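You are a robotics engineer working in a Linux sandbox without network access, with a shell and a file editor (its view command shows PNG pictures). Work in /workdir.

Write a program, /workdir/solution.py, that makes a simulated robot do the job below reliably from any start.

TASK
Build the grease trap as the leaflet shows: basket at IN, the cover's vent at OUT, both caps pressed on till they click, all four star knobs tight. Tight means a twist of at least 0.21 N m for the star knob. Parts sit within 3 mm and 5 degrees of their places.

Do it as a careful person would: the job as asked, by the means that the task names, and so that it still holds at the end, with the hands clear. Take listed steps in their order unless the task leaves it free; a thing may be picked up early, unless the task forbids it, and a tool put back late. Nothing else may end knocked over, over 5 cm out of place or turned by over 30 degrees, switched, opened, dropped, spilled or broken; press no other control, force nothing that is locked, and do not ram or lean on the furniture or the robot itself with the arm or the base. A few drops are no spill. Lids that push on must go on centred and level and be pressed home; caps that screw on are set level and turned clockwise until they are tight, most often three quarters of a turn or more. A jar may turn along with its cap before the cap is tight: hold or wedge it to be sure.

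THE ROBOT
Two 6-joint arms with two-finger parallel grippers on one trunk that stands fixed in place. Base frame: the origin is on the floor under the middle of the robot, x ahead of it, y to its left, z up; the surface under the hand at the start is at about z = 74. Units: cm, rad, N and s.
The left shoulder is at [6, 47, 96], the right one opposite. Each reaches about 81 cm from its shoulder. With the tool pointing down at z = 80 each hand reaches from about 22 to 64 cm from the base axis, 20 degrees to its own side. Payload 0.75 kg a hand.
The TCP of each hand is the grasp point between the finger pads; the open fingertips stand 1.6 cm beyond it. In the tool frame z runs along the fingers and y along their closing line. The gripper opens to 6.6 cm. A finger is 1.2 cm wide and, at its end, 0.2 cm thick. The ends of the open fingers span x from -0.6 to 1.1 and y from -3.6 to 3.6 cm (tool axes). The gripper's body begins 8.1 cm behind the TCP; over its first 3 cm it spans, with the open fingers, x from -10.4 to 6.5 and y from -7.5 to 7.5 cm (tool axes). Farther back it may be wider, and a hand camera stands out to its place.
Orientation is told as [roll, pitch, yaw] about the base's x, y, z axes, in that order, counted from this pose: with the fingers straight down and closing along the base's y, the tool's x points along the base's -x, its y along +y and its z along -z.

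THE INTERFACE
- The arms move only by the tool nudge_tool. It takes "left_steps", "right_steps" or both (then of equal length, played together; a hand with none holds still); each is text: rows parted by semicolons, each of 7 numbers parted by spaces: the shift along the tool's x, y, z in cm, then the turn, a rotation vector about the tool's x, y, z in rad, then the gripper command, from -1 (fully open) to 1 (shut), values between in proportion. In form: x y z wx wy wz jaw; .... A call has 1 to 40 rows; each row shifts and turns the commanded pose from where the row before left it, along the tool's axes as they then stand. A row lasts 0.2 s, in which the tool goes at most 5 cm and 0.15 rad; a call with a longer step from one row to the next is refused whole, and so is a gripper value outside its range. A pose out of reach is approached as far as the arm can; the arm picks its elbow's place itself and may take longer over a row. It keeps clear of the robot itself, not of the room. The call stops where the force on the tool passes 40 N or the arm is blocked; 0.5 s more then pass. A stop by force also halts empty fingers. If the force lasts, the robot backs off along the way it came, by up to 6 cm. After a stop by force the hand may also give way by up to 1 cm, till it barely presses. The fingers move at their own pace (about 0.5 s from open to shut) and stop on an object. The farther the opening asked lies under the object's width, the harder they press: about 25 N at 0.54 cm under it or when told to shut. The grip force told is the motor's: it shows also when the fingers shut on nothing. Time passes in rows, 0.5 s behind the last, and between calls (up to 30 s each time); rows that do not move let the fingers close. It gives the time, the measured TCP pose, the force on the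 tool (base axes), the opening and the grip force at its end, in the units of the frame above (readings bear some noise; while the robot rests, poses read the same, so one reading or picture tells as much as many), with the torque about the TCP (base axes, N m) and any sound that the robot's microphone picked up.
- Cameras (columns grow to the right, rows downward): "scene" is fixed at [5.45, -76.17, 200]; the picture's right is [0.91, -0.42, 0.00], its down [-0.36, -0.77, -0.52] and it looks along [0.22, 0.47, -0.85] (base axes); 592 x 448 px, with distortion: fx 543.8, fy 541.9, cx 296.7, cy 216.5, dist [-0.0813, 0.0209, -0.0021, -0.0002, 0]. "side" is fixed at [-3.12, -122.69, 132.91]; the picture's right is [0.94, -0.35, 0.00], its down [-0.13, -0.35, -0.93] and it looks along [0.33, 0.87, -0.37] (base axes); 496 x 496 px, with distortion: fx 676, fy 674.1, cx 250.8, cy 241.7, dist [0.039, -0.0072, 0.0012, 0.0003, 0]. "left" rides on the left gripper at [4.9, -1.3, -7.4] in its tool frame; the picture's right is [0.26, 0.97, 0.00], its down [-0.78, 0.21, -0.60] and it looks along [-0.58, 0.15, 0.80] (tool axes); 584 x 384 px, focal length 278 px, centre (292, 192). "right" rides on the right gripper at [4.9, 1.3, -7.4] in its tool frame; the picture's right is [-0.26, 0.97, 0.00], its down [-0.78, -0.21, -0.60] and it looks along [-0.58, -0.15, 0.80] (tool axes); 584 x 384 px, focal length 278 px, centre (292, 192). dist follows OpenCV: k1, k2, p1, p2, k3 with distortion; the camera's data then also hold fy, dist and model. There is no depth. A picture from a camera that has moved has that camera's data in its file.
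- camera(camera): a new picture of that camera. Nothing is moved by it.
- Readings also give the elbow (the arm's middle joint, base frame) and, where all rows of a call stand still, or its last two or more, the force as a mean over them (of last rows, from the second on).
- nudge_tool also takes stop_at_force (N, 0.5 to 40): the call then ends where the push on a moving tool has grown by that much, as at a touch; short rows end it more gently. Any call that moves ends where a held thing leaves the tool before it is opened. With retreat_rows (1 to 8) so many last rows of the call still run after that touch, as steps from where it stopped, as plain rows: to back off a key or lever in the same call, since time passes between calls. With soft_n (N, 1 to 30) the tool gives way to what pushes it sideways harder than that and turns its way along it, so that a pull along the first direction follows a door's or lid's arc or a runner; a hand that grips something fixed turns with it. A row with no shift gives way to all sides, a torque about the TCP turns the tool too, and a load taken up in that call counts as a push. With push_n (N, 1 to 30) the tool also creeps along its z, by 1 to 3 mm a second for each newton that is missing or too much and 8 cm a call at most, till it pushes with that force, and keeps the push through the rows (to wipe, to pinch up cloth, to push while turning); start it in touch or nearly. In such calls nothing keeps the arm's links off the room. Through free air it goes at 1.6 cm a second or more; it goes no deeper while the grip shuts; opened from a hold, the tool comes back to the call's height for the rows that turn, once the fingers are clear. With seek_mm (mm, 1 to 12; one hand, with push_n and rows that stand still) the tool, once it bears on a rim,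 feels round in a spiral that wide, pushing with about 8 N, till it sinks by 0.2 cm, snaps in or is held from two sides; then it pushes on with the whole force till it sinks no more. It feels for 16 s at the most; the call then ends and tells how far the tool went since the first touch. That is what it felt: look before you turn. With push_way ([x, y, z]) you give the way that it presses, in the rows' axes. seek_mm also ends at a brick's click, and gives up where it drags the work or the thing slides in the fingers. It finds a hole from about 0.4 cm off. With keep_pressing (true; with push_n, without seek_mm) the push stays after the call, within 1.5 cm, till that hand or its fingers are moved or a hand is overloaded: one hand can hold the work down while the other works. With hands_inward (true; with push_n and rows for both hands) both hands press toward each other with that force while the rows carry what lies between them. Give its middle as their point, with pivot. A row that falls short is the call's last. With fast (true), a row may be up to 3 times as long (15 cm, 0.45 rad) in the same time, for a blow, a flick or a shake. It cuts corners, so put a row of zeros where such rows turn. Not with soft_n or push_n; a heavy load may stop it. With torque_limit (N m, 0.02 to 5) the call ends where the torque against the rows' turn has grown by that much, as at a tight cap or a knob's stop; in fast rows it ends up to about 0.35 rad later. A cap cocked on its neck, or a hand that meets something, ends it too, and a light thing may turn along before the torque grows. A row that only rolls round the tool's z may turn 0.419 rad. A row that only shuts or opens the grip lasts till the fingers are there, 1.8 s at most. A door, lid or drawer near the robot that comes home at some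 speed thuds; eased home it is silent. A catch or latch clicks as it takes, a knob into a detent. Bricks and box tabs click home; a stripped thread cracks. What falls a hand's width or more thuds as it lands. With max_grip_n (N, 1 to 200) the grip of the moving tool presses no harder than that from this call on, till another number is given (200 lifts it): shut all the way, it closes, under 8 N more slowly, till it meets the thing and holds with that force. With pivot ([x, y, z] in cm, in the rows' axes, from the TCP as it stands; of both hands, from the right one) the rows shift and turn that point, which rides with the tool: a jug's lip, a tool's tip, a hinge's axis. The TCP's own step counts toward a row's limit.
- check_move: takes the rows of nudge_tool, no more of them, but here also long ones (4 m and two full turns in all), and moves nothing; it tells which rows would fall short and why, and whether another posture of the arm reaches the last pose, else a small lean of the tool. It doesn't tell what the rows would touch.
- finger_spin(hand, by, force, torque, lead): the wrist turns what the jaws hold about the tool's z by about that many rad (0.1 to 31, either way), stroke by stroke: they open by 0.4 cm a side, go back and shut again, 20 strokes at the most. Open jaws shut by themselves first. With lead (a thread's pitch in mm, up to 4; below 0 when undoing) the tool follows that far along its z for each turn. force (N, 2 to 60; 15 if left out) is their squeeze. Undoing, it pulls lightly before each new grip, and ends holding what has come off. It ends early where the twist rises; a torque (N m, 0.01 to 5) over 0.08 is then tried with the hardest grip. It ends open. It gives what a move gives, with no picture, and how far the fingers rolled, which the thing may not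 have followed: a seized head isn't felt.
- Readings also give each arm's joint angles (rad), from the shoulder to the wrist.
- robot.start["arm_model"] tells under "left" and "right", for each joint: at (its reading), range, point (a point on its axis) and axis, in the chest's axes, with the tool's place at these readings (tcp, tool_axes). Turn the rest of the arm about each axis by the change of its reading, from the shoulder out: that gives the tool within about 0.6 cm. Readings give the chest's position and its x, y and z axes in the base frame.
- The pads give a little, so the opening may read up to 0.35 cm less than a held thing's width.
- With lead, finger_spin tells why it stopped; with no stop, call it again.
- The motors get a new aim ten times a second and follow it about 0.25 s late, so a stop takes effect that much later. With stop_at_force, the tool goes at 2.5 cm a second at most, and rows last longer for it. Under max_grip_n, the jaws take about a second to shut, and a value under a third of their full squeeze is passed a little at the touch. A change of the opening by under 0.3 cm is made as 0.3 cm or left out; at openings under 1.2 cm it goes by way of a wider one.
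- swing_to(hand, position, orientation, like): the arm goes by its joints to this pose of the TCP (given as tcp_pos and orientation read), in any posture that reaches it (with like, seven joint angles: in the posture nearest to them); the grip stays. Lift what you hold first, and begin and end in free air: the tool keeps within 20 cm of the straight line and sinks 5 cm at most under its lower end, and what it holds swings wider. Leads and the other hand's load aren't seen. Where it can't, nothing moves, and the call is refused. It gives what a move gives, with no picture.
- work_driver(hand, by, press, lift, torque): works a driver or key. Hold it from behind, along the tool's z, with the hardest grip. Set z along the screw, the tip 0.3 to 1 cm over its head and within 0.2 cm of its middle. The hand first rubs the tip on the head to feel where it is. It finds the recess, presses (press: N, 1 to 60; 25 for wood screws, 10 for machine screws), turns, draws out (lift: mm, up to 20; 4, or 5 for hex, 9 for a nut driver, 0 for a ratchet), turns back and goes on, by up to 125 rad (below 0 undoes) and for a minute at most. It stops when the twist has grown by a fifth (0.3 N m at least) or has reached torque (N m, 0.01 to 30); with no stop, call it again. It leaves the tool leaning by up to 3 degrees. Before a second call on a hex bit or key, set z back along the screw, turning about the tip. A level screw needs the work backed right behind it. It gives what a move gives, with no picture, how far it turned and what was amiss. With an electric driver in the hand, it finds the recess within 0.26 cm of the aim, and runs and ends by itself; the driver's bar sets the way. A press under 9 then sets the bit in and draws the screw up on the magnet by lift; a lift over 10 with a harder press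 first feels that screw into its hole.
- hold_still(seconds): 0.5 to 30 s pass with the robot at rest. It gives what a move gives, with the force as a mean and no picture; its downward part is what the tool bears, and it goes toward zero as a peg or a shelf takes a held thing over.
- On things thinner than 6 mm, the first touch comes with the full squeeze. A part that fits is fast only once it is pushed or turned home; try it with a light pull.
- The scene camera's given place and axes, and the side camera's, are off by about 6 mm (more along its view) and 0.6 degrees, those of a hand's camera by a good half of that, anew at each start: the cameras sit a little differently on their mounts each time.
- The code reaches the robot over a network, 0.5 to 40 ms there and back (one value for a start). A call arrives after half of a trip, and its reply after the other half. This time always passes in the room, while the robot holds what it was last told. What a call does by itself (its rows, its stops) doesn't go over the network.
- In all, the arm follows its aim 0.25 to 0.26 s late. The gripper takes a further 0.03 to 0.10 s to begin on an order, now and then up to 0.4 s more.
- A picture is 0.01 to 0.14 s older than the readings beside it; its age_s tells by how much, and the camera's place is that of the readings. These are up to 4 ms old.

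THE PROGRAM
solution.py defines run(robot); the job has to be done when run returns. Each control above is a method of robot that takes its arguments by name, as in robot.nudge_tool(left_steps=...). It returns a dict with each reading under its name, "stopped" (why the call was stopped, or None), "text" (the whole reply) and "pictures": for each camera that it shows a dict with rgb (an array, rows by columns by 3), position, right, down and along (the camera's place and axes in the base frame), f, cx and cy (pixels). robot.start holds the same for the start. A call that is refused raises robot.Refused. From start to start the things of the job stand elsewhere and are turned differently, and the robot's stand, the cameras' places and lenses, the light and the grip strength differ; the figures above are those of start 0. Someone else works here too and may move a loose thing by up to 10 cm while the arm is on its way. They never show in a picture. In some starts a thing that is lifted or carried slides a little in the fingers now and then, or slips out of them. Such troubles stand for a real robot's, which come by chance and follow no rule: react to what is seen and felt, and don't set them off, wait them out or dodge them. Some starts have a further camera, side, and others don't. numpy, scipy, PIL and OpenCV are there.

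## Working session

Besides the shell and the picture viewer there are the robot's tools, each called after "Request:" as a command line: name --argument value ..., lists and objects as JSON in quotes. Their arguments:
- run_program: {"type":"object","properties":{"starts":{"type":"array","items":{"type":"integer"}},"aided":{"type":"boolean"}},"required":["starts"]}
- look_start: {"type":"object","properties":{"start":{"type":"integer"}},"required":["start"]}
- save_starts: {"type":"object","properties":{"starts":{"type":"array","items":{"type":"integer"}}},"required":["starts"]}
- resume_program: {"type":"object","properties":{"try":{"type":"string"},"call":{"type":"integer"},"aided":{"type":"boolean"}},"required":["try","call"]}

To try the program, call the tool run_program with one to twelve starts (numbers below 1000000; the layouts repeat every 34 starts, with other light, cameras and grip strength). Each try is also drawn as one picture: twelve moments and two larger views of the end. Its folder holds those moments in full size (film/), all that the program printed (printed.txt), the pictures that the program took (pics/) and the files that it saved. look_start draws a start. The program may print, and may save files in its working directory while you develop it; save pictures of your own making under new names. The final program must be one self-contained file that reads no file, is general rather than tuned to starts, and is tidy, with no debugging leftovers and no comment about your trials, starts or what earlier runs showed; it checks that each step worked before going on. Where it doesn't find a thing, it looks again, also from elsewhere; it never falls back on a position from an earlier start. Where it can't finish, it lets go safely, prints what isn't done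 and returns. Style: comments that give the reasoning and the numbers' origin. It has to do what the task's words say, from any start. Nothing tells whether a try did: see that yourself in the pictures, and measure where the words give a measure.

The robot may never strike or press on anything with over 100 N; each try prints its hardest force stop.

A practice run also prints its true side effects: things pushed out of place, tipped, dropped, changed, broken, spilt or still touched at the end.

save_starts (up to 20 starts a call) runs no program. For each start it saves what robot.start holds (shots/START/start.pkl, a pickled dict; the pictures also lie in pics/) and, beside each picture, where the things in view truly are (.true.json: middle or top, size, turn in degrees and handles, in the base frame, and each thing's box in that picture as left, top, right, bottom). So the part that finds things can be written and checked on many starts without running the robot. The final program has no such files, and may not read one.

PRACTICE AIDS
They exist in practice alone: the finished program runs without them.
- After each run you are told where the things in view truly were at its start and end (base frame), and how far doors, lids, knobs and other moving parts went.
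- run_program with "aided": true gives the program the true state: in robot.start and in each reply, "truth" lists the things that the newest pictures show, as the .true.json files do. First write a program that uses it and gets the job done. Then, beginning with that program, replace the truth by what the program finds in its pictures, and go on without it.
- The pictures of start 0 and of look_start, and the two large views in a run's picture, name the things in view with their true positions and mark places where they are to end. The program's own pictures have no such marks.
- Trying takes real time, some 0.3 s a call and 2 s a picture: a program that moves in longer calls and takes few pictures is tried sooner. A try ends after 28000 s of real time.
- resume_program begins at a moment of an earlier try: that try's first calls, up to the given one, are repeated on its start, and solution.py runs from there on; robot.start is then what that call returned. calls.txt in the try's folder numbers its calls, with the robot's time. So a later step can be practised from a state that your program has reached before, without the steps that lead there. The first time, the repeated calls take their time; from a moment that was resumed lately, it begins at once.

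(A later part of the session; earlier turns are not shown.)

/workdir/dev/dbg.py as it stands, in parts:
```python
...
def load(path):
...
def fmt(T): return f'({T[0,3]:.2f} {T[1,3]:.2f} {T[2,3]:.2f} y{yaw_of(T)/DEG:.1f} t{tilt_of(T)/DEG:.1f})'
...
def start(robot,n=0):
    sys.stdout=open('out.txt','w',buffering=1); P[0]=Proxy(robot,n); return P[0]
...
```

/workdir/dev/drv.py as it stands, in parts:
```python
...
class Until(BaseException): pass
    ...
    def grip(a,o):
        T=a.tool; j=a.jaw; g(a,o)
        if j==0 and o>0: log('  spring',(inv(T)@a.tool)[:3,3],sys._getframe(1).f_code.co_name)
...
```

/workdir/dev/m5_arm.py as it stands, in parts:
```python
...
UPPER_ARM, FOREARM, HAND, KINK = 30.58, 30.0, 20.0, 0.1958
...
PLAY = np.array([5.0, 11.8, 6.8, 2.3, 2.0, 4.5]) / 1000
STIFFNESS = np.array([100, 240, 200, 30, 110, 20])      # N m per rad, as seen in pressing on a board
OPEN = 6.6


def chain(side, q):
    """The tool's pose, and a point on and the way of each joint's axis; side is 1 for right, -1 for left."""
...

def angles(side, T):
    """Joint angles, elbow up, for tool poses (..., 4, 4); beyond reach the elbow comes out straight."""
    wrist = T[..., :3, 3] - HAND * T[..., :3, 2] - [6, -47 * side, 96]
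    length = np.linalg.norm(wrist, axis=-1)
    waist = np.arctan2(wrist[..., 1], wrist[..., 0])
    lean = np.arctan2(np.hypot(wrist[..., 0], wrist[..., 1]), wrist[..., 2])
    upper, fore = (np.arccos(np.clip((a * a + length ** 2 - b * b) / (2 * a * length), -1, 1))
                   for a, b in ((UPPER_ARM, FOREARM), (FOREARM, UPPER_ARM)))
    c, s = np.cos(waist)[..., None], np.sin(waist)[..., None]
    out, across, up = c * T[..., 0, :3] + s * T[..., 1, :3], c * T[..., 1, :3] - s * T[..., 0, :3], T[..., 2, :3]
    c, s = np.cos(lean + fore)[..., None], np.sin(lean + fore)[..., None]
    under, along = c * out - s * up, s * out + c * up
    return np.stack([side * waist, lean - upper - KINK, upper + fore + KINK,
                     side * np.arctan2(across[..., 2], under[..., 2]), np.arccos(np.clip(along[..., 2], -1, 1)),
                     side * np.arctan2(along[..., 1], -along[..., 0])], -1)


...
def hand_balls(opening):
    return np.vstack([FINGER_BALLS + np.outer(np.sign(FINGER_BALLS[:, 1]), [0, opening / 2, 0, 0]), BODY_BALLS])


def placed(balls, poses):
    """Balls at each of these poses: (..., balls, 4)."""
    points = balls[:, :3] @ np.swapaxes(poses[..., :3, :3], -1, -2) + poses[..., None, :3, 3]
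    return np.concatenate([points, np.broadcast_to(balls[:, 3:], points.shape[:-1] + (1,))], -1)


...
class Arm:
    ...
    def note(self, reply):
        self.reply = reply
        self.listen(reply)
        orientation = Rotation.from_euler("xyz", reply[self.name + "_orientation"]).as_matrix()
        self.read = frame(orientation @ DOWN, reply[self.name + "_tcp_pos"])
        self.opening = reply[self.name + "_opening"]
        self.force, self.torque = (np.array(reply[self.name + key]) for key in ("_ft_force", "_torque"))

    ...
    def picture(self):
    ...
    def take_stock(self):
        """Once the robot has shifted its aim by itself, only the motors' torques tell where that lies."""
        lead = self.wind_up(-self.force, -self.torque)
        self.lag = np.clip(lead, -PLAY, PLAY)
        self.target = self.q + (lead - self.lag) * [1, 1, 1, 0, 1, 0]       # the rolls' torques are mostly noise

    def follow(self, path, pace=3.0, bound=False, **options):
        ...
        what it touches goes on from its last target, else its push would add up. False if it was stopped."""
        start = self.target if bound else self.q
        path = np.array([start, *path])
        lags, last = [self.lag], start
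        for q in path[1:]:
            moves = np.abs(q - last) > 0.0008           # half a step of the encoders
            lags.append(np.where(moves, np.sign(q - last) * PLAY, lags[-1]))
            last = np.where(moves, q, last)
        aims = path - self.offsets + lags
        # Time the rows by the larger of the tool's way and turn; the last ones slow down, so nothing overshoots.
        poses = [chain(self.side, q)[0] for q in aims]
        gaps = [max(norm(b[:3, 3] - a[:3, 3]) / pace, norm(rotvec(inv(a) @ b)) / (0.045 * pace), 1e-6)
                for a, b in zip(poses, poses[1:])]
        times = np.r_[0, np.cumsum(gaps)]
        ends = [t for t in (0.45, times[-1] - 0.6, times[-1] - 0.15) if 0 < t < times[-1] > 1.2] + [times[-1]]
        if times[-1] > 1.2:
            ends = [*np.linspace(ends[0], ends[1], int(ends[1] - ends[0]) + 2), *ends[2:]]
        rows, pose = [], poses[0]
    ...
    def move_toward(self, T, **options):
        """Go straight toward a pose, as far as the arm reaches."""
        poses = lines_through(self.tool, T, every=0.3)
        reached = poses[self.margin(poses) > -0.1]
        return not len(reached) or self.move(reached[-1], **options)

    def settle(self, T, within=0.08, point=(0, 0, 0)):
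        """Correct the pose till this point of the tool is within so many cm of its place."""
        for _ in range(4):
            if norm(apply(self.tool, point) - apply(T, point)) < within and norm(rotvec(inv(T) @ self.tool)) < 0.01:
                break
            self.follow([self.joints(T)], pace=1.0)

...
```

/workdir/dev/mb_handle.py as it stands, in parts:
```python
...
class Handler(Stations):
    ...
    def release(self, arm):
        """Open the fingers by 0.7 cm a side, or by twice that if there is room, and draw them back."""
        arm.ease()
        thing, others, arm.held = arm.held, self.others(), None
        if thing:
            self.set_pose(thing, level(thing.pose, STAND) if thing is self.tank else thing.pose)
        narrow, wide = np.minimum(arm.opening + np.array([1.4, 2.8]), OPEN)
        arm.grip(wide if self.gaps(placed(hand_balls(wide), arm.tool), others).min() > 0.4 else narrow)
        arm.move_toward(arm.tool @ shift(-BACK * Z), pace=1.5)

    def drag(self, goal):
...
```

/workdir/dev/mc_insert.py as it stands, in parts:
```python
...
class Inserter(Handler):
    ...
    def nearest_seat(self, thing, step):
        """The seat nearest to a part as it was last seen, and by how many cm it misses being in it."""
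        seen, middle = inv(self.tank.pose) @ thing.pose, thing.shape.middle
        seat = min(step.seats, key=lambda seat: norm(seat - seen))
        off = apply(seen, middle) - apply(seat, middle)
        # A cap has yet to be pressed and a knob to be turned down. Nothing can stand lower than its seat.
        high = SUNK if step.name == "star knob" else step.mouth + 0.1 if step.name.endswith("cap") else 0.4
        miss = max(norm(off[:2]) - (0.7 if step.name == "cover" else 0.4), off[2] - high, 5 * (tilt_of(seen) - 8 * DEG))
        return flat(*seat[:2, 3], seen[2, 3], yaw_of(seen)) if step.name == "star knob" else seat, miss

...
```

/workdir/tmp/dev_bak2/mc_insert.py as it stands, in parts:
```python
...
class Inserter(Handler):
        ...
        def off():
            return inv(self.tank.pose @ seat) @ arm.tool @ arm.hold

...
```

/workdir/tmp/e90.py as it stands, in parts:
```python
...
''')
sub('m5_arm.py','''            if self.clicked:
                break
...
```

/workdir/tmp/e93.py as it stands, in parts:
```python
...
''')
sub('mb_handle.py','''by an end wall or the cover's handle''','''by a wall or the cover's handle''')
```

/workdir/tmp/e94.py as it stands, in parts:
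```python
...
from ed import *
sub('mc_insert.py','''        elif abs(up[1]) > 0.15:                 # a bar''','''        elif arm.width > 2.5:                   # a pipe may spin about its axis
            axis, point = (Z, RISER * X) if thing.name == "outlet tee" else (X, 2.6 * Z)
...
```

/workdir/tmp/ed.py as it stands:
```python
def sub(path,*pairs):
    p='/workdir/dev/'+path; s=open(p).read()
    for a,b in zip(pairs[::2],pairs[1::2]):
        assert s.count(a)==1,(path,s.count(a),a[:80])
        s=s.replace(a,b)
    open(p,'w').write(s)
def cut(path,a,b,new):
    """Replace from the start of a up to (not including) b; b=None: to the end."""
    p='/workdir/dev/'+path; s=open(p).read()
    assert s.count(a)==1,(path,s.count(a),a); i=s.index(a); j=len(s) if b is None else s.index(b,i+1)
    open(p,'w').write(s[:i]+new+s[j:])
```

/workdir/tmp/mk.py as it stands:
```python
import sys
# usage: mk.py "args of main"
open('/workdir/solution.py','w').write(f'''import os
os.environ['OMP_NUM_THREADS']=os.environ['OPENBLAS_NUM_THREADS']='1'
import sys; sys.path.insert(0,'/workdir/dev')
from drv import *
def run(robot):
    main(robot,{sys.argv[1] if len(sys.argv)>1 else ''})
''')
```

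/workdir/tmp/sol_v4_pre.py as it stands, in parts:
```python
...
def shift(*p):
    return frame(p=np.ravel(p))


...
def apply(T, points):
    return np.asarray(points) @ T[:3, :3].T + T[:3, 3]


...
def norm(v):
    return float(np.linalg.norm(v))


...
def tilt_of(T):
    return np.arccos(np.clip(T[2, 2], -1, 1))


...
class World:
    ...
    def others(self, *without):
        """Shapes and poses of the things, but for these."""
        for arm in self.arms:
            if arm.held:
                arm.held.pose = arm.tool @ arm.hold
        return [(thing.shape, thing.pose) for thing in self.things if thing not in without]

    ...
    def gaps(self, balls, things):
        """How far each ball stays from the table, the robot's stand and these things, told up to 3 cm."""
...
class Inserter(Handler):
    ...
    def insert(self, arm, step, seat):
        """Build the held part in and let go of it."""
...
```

```bash
cd /workdir; python - <<'E'
import sys; sys.path.insert(0,'tmp')
from ed import *
sub('m5_arm.py','''STIFFNESS = np.array([100, 240, 200, 30, 110, 20])      # N m per rad, as seen in pressing on a board
''','''STIFFNESS = np.array([100, 240, 200, 30, 110, 20])      # N m per rad, as seen in pressing on a board
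# The hand's weight holds each joint under its aim by this much (rad) for each cm of its lever, as seen in long moves.
SAG = np.array([0, 0.43, 0.22, 0.8, 0.5, 0]) / 1000
''')
sub('m5_arm.py','''def angles(side, T):''','''def sag(side, q):
    tool, points, axes = chain(side, q)
    return SAG * np.cross(axes, apply(tool, -HAND / 2 * Z) - points)[:, 2]


def angles(side, T):''')
sub('m5_arm.py','''        aims = path - self.offsets + lags
''','''        # Rows count from the last aim, in its axes: if its tilt were misjudged, a long way would end 2 cm low.
        aims = path - self.offsets + lags + [sag(self.side, q) for q in path]
''')
sub('mb_handle.py','''        thing, others, arm.held = arm.held, self.others(), None
''','''        thing, others, tool, arm.held = arm.held, self.others(), arm.tool, None
''')
sub('mb_handle.py','''        arm.grip(wide if self.gaps(placed(hand_balls(wide), arm.tool), others).min() > 0.4 else narrow)
        arm.move_toward(arm.tool @ shift(-BACK * Z), pace=1.5)
''','''        arm.grip(wide if self.gaps(placed(hand_balls(wide), tool), others).min() > 0.4 else narrow)
        if norm((arm.tool - tool)[:3, 3]) > 0.5:    # it was still pulling and has sprung aside, where a pad can hook on
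            arm.settle(tool, 0.3)
        arm.move_toward(tool @ shift(-BACK * Z), pace=1.5)
''')
E
cat > solution.py <<'E'
import os
os.environ['OMP_NUM_THREADS']=os.environ['OPENBLAS_NUM_THREADS']='1'
import sys; sys.path.insert(0,'/workdir/dev')
from drv import *
def run(robot):
    r=start(robot,684); w=load('/workdir/runs/053_start269/ck_663.pkl'); a=w.left
    a.note(robot.start); a.take_stock(); a.target=a.q
    def st(t): print(t,fmt(a.tool),(inv(tool)@a.tool)[:3,3],a.force,a.opening)
    tool=a.tool; st('start'); a.picture()
    a.grip(4.4); st('open'); a.picture()
    a.settle(tool,0.3); st('settled'); a.picture()
    a.move_toward(tool@shift(-BACK*Z),pace=1.5); st('back'); a.picture()
    print(open('out.txt').read(),file=sys.__stdout__)
E
```

```text
(no output)
```

Request:
resume_program --try "053_start269" --call 684 --aided true

```text
start 269: the program ran to its end; ended at 1489 s after 7 calls; force stops 0; side effects: none; picture: runs/056_start269/film.png
truly, at the start (base frame, cm): grease trap tank middle [54.2, -5.2, 81.2], turned -86.0 degrees; strainer basket middle [72.5, -42.8, 80.5], turned 149.0 degrees; weir plate middle [61.3, -23.1, 80.9], turned -89.0 degrees; scum plate middle [61.4, -30.3, 80.9], turned -89.0 degrees; weir plate middle [61.3, -26.7, 80.9], turned -89.0 degrees; scum plate middle [61.4, -33.9, 80.9], turned -89.0 degrees; inlet pipe middle [44.8, -25.8, 79.2], turned -89.0 degrees; outlet tee middle [45.1, -55.0, 76.3], turned -42.0 degrees; grease trap cover middle [69.0, 27.9, 76.8], turned 107.0 degrees; rodding cap middle [40.5, 25.3, 75.9], turned 76.0 degrees; star knob middle [48.3, 47.0, 74.8], turned 42.0 degrees; star knob middle [38.3, 42.0, 75.2], turned -96.0 degrees; star knob middle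 [46.9, 37.7, 75.6], turned 106.0 degrees; star knob middle [40.1, 36.4, 75.6], turned 50.0 degrees; vent cap middle [44.5, 19.0, 75.6], turned 180.0 degrees
truly, at the end (base frame, cm): grease trap tank middle [48.2, -1.4, 81.2], turned -58.0 degrees; strainer basket middle [43.6, 5.9, 80.3], turned -58.0 degrees; weir plate middle [46.0, 1.9, 80.5], turned 122.0 degrees; scum plate middle [50.7, -5.5, 80.5], turned 122.0 degrees; weir plate middle [49.1, -3.1, 80.5], turned 122.0 degrees; scum plate middle [47.5, -0.6, 80.5], turned 122.0 degrees; inlet pipe middle [41.4, 9.5, 83.6], turned 122.0 degrees; outlet tee middle [54.4, -11.3, 81.2], turned -58.0 degrees; grease trap cover middle [48.3, -1.5, 89.0], turned -58.0 degrees; rodding cap middle [53.3, -9.5, 85.4], turned 91.0 degrees; star knob middle [48.3, 47.0, 74.8], turned 42.0 degrees; star knob middle [38.3, 42.0, 75.2], turned -96.0 degrees; star knob middle [50.4, 11.8, 88.3], turned 23.0 degrees; star knob middle [40.1, 36.4, 75.6], turned 50.0 degrees; vent cap middle [44.5, 19.0, 75.6], turned 180.0 degrees; lid board middle [55.0, 30.0, 74.4], turned -90.0 degrees
start (47.88 -1.79 90.42 y126.8 t142.4) [0. 0. 0.] [ 8.2 -4.9 -2.3] 1.6
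open (46.80 -2.75 90.48 y126.1 t142.1) [-0.14 -1.41  0.34] [ 7.6 -6.6 -0.4] 4.41
settled (47.91 -1.64 90.62 y127.3 t142.2) [-0.03  0.05 -0.24] [ 4.3 -5.6 -2. ] 4.41
back (47.02 0.72 94.13 y126.9 t142.3) [-0.11 -0.22 -4.55] [ 6.7 -7.4 -1. ] 4.41
```

```bash
cd /workdir; cat runs/056_start269/out.txt; python - <<'E'
import cv2,glob,numpy as np
ps=sorted(glob.glob('runs/056_start269/pics/*left.png')); ims=[cv2.imread(p) for p in ps[-4:]]
cv2.imwrite('tmp/a.png',np.vstack([np.hstack(ims[:2]),np.hstack(ims[2:])]))
E
```

```text
start (47.88 -1.79 90.42 y126.8 t142.4) [0. 0. 0.] [ 8.2 -4.9 -2.3] 1.6
open (46.80 -2.75 90.48 y126.1 t142.1) [-0.14 -1.41  0.34] [ 7.6 -6.6 -0.4] 4.41
settled (47.91 -1.64 90.62 y127.3 t142.2) [-0.03  0.05 -0.24] [ 4.3 -5.6 -2. ] 4.41
back (47.02 0.72 94.13 y126.9 t142.3) [-0.11 -0.22 -4.55] [ 6.7 -7.4 -1. ] 4.41
```

View /workdir/tmp/a.png

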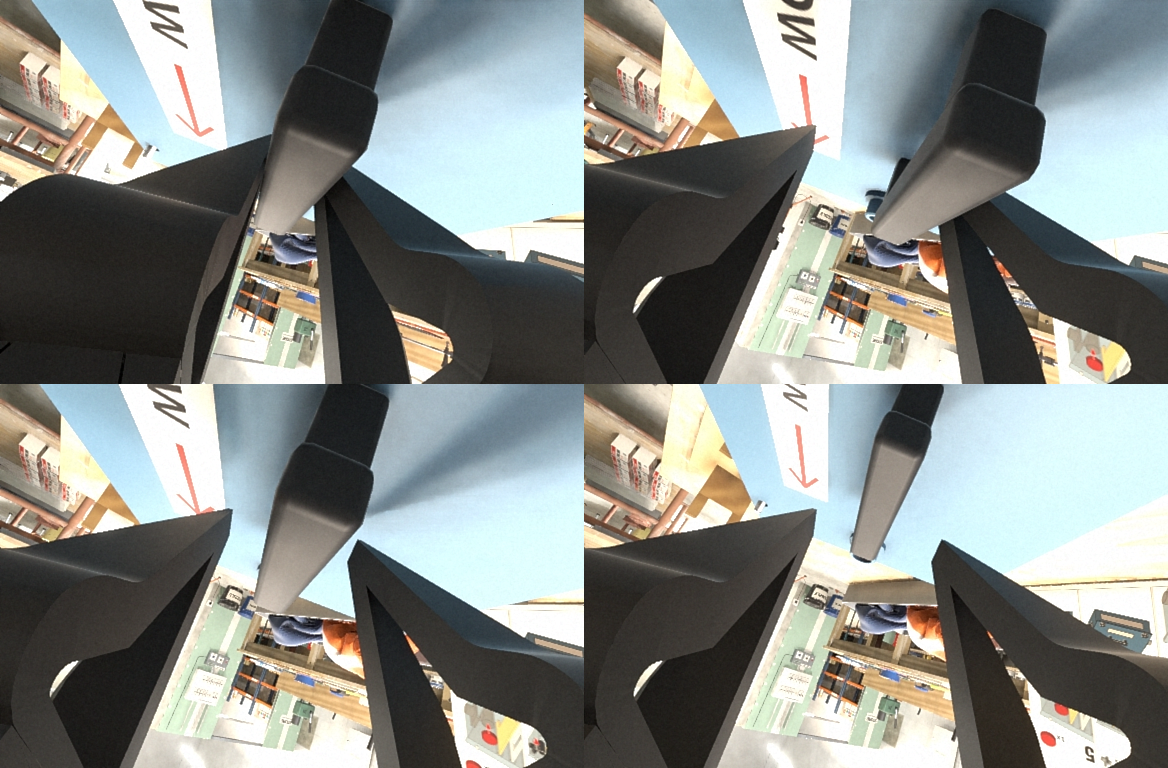

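```bash
cd /workdir; for s in 248 254; do echo == $s; grep -E "WORK|before|enter|NOT INSIDE|insert |sight|does not" runs/053_start$s/out.txt | awk '/WORK 1 /{p=1} /WORK 5 /{p=0} p' | cut -c1-110 | grep -v "CK " | head -60; done
```

```text
== 248
107 === WORK 1 weir plate [-4.  0.]
119  insert right lean 15
125   sight (-0.08 -0.07 15.67 y0.3 t1.2) -> (0.05 0.23 15.71 y0.5 t1.5) E[ 0.31  0.18 -0.03] Y0 T2 | tank (38
128   sight (0.40 0.01 13.85 y-0.4 t5.1) -> (0.44 -0.09 13.85 y-0.4 t4.9) E[ 0.29  0.14 -0.02] Y0 T5 | tank (3
132   before (-0.08 0.09 13.76 y-0.2 t4.8)
133   enter True height 10.95 (0.04 -0.06 10.95 y-0.1 t0.1) [-0.5 -0.8  1.6]
135   sight (0.04 -0.06 10.95 y-0.1 t0.1) -> (0.08 0.12 10.98 y-0.1 t0.8) E[0.2  0.2  0.04] Y0 T1 | tank (38.8
142 === WORK 2 scum plate [-1.1  0. ]
156  insert right lean 7
162   sight (0.14 -0.20 15.44 y0.1 t1.0) -> (0.04 -0.16 15.60 y0.4 t0.7) E[0.24 0.23 0.11] Y0 T1 | tank (38.87
165   sight (0.21 0.14 13.90 y-0.3 t5.3) -> (0.23 0.14 13.92 y-0.2 t5.5) E[0.23 0.28 0.06] Y-1 T5 | tank (38.8
169   before (-0.13 0.15 13.75 y-0.1 t5.0)
170   enter True height 10.61 (-0.12 -0.07 10.61 y-0.0 t0.1) [-4.2 -4.6 -1.2]
172   sight (-0.12 -0.07 10.61 y-0.0 t0.1) -> (-0.04 -0.03 10.70 y-0.0 t0.2) E[0.22 0.23 0.19] Y-1 T0 | tank (
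179 === WORK 3 weir plate [1.8 0. ]
190  insert right lean 15
197   sight (-0.06 -0.02 15.78 y-0.1 t0.8) -> (-0.01 -0.15 16.06 y-0.5 t1.2) E[ 0.29  0.19 -0.06] Y-1 T1 | tan
200   sight (-0.14 -0.01 13.65 y0.2 t4.9) -> (-0.01 0.06 13.70 y0.1 t5.0) E[ 0.28  0.19 -0.02] Y0 T5 | tank (3
204   before (0.18 0.23 13.60 y-0.3 t5.1)
205   enter False height 12.21 (0.55 0.16 12.21 y-0.5 t1.6) [-4.2 -5.9 11.4]
209   sight (-0.07 0.19 13.30 y-0.1 t4.7) -> (0.07 0.17 13.43 y-0.3 t3.7) E[0.25 0.35 0.1 ] Y0 T4 | tank (38.8
213   before (-0.11 0.15 13.68 y-0.0 t5.0)
214   enter True height 10.87 (-0.08 -0.04 10.87 y0.3 t0.1) [-0.6  0.2  1.1]
216   sight (-0.08 -0.04 10.87 y0.3 t0.1) -> (0.03 0.06 10.90 y0.2 t0.3) E[0.25 0.37 0.09] Y0 T0 | tank (38.89
223 === WORK 4 scum plate [4.7 0. ]
235  insert right lean 23
242   sight (-0.29 -0.00 15.43 y0.4 t0.5) -> (-0.02 0.24 15.88 y-0.2 t2.0) E[ 0.33  0.41 -0.04] Y0 T2 | tank (
245   sight (0.06 -0.15 13.81 y-0.2 t5.0) -> (0.24 0.01 14.01 y-0.7 t5.0) E[0.27 0.48 0.17] Y0 T5 | tank (38.8
249   before (-0.16 -0.01 13.57 y0.5 t4.9)
250   enter True height 10.85 (-0.01 -0.07 10.85 y0.5 t0.1) [ 0.9 -1.4  1.8]
252   sight (-0.01 -0.07 10.85 y0.5 t0.1) -> (0.03 0.01 10.83 y0.4 t0.3) E[0.32 0.39 0.04] Y0 T0 | tank (38.84
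== 254
107 === WORK 1 weir plate [-4.  0.]
118  insert right lean 15
124   sight (0.10 0.07 15.73 y0.1 t1.2) -> (0.28 0.22 15.60 y0.2 t1.0) E[ 0.56  0.12 -0.12] Y-10 T1 | tank (38
127   sight (-0.32 -0.14 13.02 y-0.1 t4.2) -> (-0.28 -0.22 13.00 y-0.1 t4.0) E[ 0.48  0.14 -0.14] Y-10 T4 | ta
131   before (0.05 0.38 13.91 y-0.1 t5.4)
132   enter False height 12.33 (0.44 0.31 12.33 y0.1 t1.7) [-5.  -8.5 10.3]
136   sight (0.05 0.15 13.71 y-0.0 t5.0) -> (0.05 -0.18 13.62 y0.0 t3.5) E[ 0.51  0.18 -0.12] Y-10 T4 | tank (
140   before (0.05 0.09 13.84 y0.1 t4.9)
141   enter True height 10.84 (0.06 0.01 10.84 y0.3 t0.3) [1.6 0.5 3. ]
143   sight (0.06 0.01 10.84 y0.3 t0.3) -> (0.06 0.04 10.83 y0.1 t0.1) E[ 0.48  0.16 -0.02] Y-10 T0 | tank (38
150 === WORK 2 scum plate [-1.1  0. ]
164  insert right lean 8
170   sight (0.44 -0.28 15.64 y-0.4 t1.3) -> (0.54 -0.45 15.71 y-0.2 t1.5) E[ 0.52  0.16 -0.27] Y-11 T1 | tank
173   sight (-0.26 0.32 13.56 y0.2 t5.2) -> (-0.16 0.23 13.61 y0.3 t5.1) E[ 0.46  0.25 -0.2 ] Y-10 T5 | tank (
177   before (0.25 0.07 13.76 y-0.1 t4.8)
178   enter True height 11.65 (0.37 0.13 11.65 y-0.2 t1.0) [ 0.6 -0.5  7.9]
180   sight (0.37 0.13 11.65 y-0.2 t1.0) -> (0.21 0.15 11.91 y-1.0 t3.1) E[ 0.5   0.17 -0.07] Y-10 T3 | tank (
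180   NOT INSIDE
184   sight (-0.16 0.31 13.52 y-0.3 t4.9) -> (-0.00 0.32 13.47 y-0.1 t5.2) E[ 0.48  0.22 -0.12] Y-10 T5 | tank
188   before (-0.03 0.08 13.69 y-0.0 t4.7)
189   enter True height 10.94 (-0.10 0.06 10.94 y0.3 t0.2) [0.9 1.4 1.5]
191   sight (-0.10 0.06 10.94 y0.3 t0.2) -> (0.03 0.03 10.97 y-0.1 t0.3) E[ 0.53  0.2  -0.09] Y-9 T0 | tank (3
198 === WORK 3 weir plate [1.8 0. ]
213  insert right lean 15
220   sight (0.09 0.02 15.87 y-0.2 t0.7) -> (0.20 0.13 15.51 y-0.1 t0.6) E[ 0.54  0.22 -0.  ] Y-9 T1 | tank (3
223   sight (-0.11 0.05 13.82 y-0.3 t5.0) -> (0.05 0.20 13.85 y-0.3 t5.1) E[ 0.45  0.19 -0.02] Y-10 T5 | tank 
225   before (0.02 0.20 13.81 y0.1 t5.1)
226   enter False height 12.37 (0.56 0.18 12.37 y-0.2 t1.8) [-0.3 -1.4 13.2]
230   sight (-0.02 0.40 13.80 y0.0 t5.5) -> (0.08 0.28 13.76 y0.1 t4.3) E[ 0.44  0.26 -0.01] Y-9 T4 | tank (38
234   before (-0.06 0.24 13.80 y-0.3 t5.0)
235   enter False height 12.35 (0.45 0.22 12.36 y-0.2 t1.4) [-1.3 -4.6 11.7]
239   sight (-0.07 0.09 12.92 y-0.2 t4.5) -> (0.10 -0.00 12.86 y-0.2 t3.2) E[ 0.47  0.18 -0.01] Y-10 T3 | tank
243   before (0.08 0.22 13.61 y0.1 t5.0)
244   enter False height 12.39 (0.43 0.29 12.39 y-0.0 t1.9) [-1.3 -2.  12.2]
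248   sight (0.14 0.30 13.68 y-0.4 t4.9) -> (0.29 0.18 13.62 y-0.4 t3.4) E[ 0.53  0.22 -0.05] Y-10 T3 | tank (
252   before (0.03 0.10 13.70 y0.2 t5.0)
253   enter True height 11.00 (-0.07 -0.09 11.00 y0.1 t0.3) [0.4 1.4 2.1]
255   sight (-0.07 -0.09 11.00 y0.1 t0.3) -> (0.03 0.05 11.02 y0.2 t0.2) E[ 0.54  0.29 -0.02] Y-9 T0 | tank (3
262 === WORK 4 scum plate [4.7 0. ]
274  insert right lean 15
281   sight (-0.26 -0.15 15.70 y0.4 t0.6) -> (0.09 -0.00 15.94 y0.0 t1.4) E[ 0.55  0.24 -0.22] Y-9 T1 | tank (
284   sight (-0.07 0.03 13.70 y-0.6 t5.0) -> (0.14 0.23 13.89 y-0.7 t5.1) E[ 0.5   0.34 -0.1 ] Y-10 T5 | tank 
288   before (-0.26 0.19 13.58 y0.0 t5.0)
289   enter True height 10.94 (-0.00 0.04 10.94 y-0.1 t0.2) [ 0.7 -0.7  1.1]
291   sight (-0.00 0.04 10.94 y-0.1 t0.2) -> (0.12 0.18 10.99 y-0.1 t0.1) E[ 0.55  0.32 -0.1 ] Y-9 T0 | tank (
```

```bash
cd /workdir; python - <<'E'
import sys; sys.path.insert(0,'tmp')
from ed import *
sub('mc_insert.py','''        miss = max(norm(off[:2]) - (0.7 if step.name == "cover" else 0.4), off[2] - high, 5 * (tilt_of(seen) - 8 * DEG))
''','''        aside = 1.5 if step.name == "cover" else 0.4        # it lies that low only on its studs, and may move the tank
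        miss = max(norm(off[:2]) - aside, off[2] - high, 5 * (tilt_of(seen) - 8 * DEG))
''')
E
python tmp/mk.py "pre=cmdlab"; cat tmp/sm.py
```

```text
"""Short summary of runs: sm.py prefix"""
import sys,glob,re
for d in sorted(glob.glob(f'/workdir/runs/{sys.argv[1]}*')):
    try: L=open(d+'/out.txt').read().split('\n')
    except FileNotFoundError: continue
    print('#####',d.split('/')[-1]); step=None; n=''
    for l in L:
        m=re.match(r'(\d+) (.*)',l)
        if m: n,t=m.groups()
        else: t=l
        if not l.strip(): continue
        if t.startswith('=== WORK'): step=t.split()[2]
        if not m and not l.startswith('  ') or re.search(r'STOP(?!.*(torque grew|it sank))|SOUND(?!.*snap)|enter False|catches False|NOT INSIDE|confirm False|PRESS|set_down|NO WATCH|DONE|rec .* False|station.* -> \(',t):
            print(f'[{step}] {n}',t.strip()[:int(sys.argv[2]) if len(sys.argv)>2 else 110])
```

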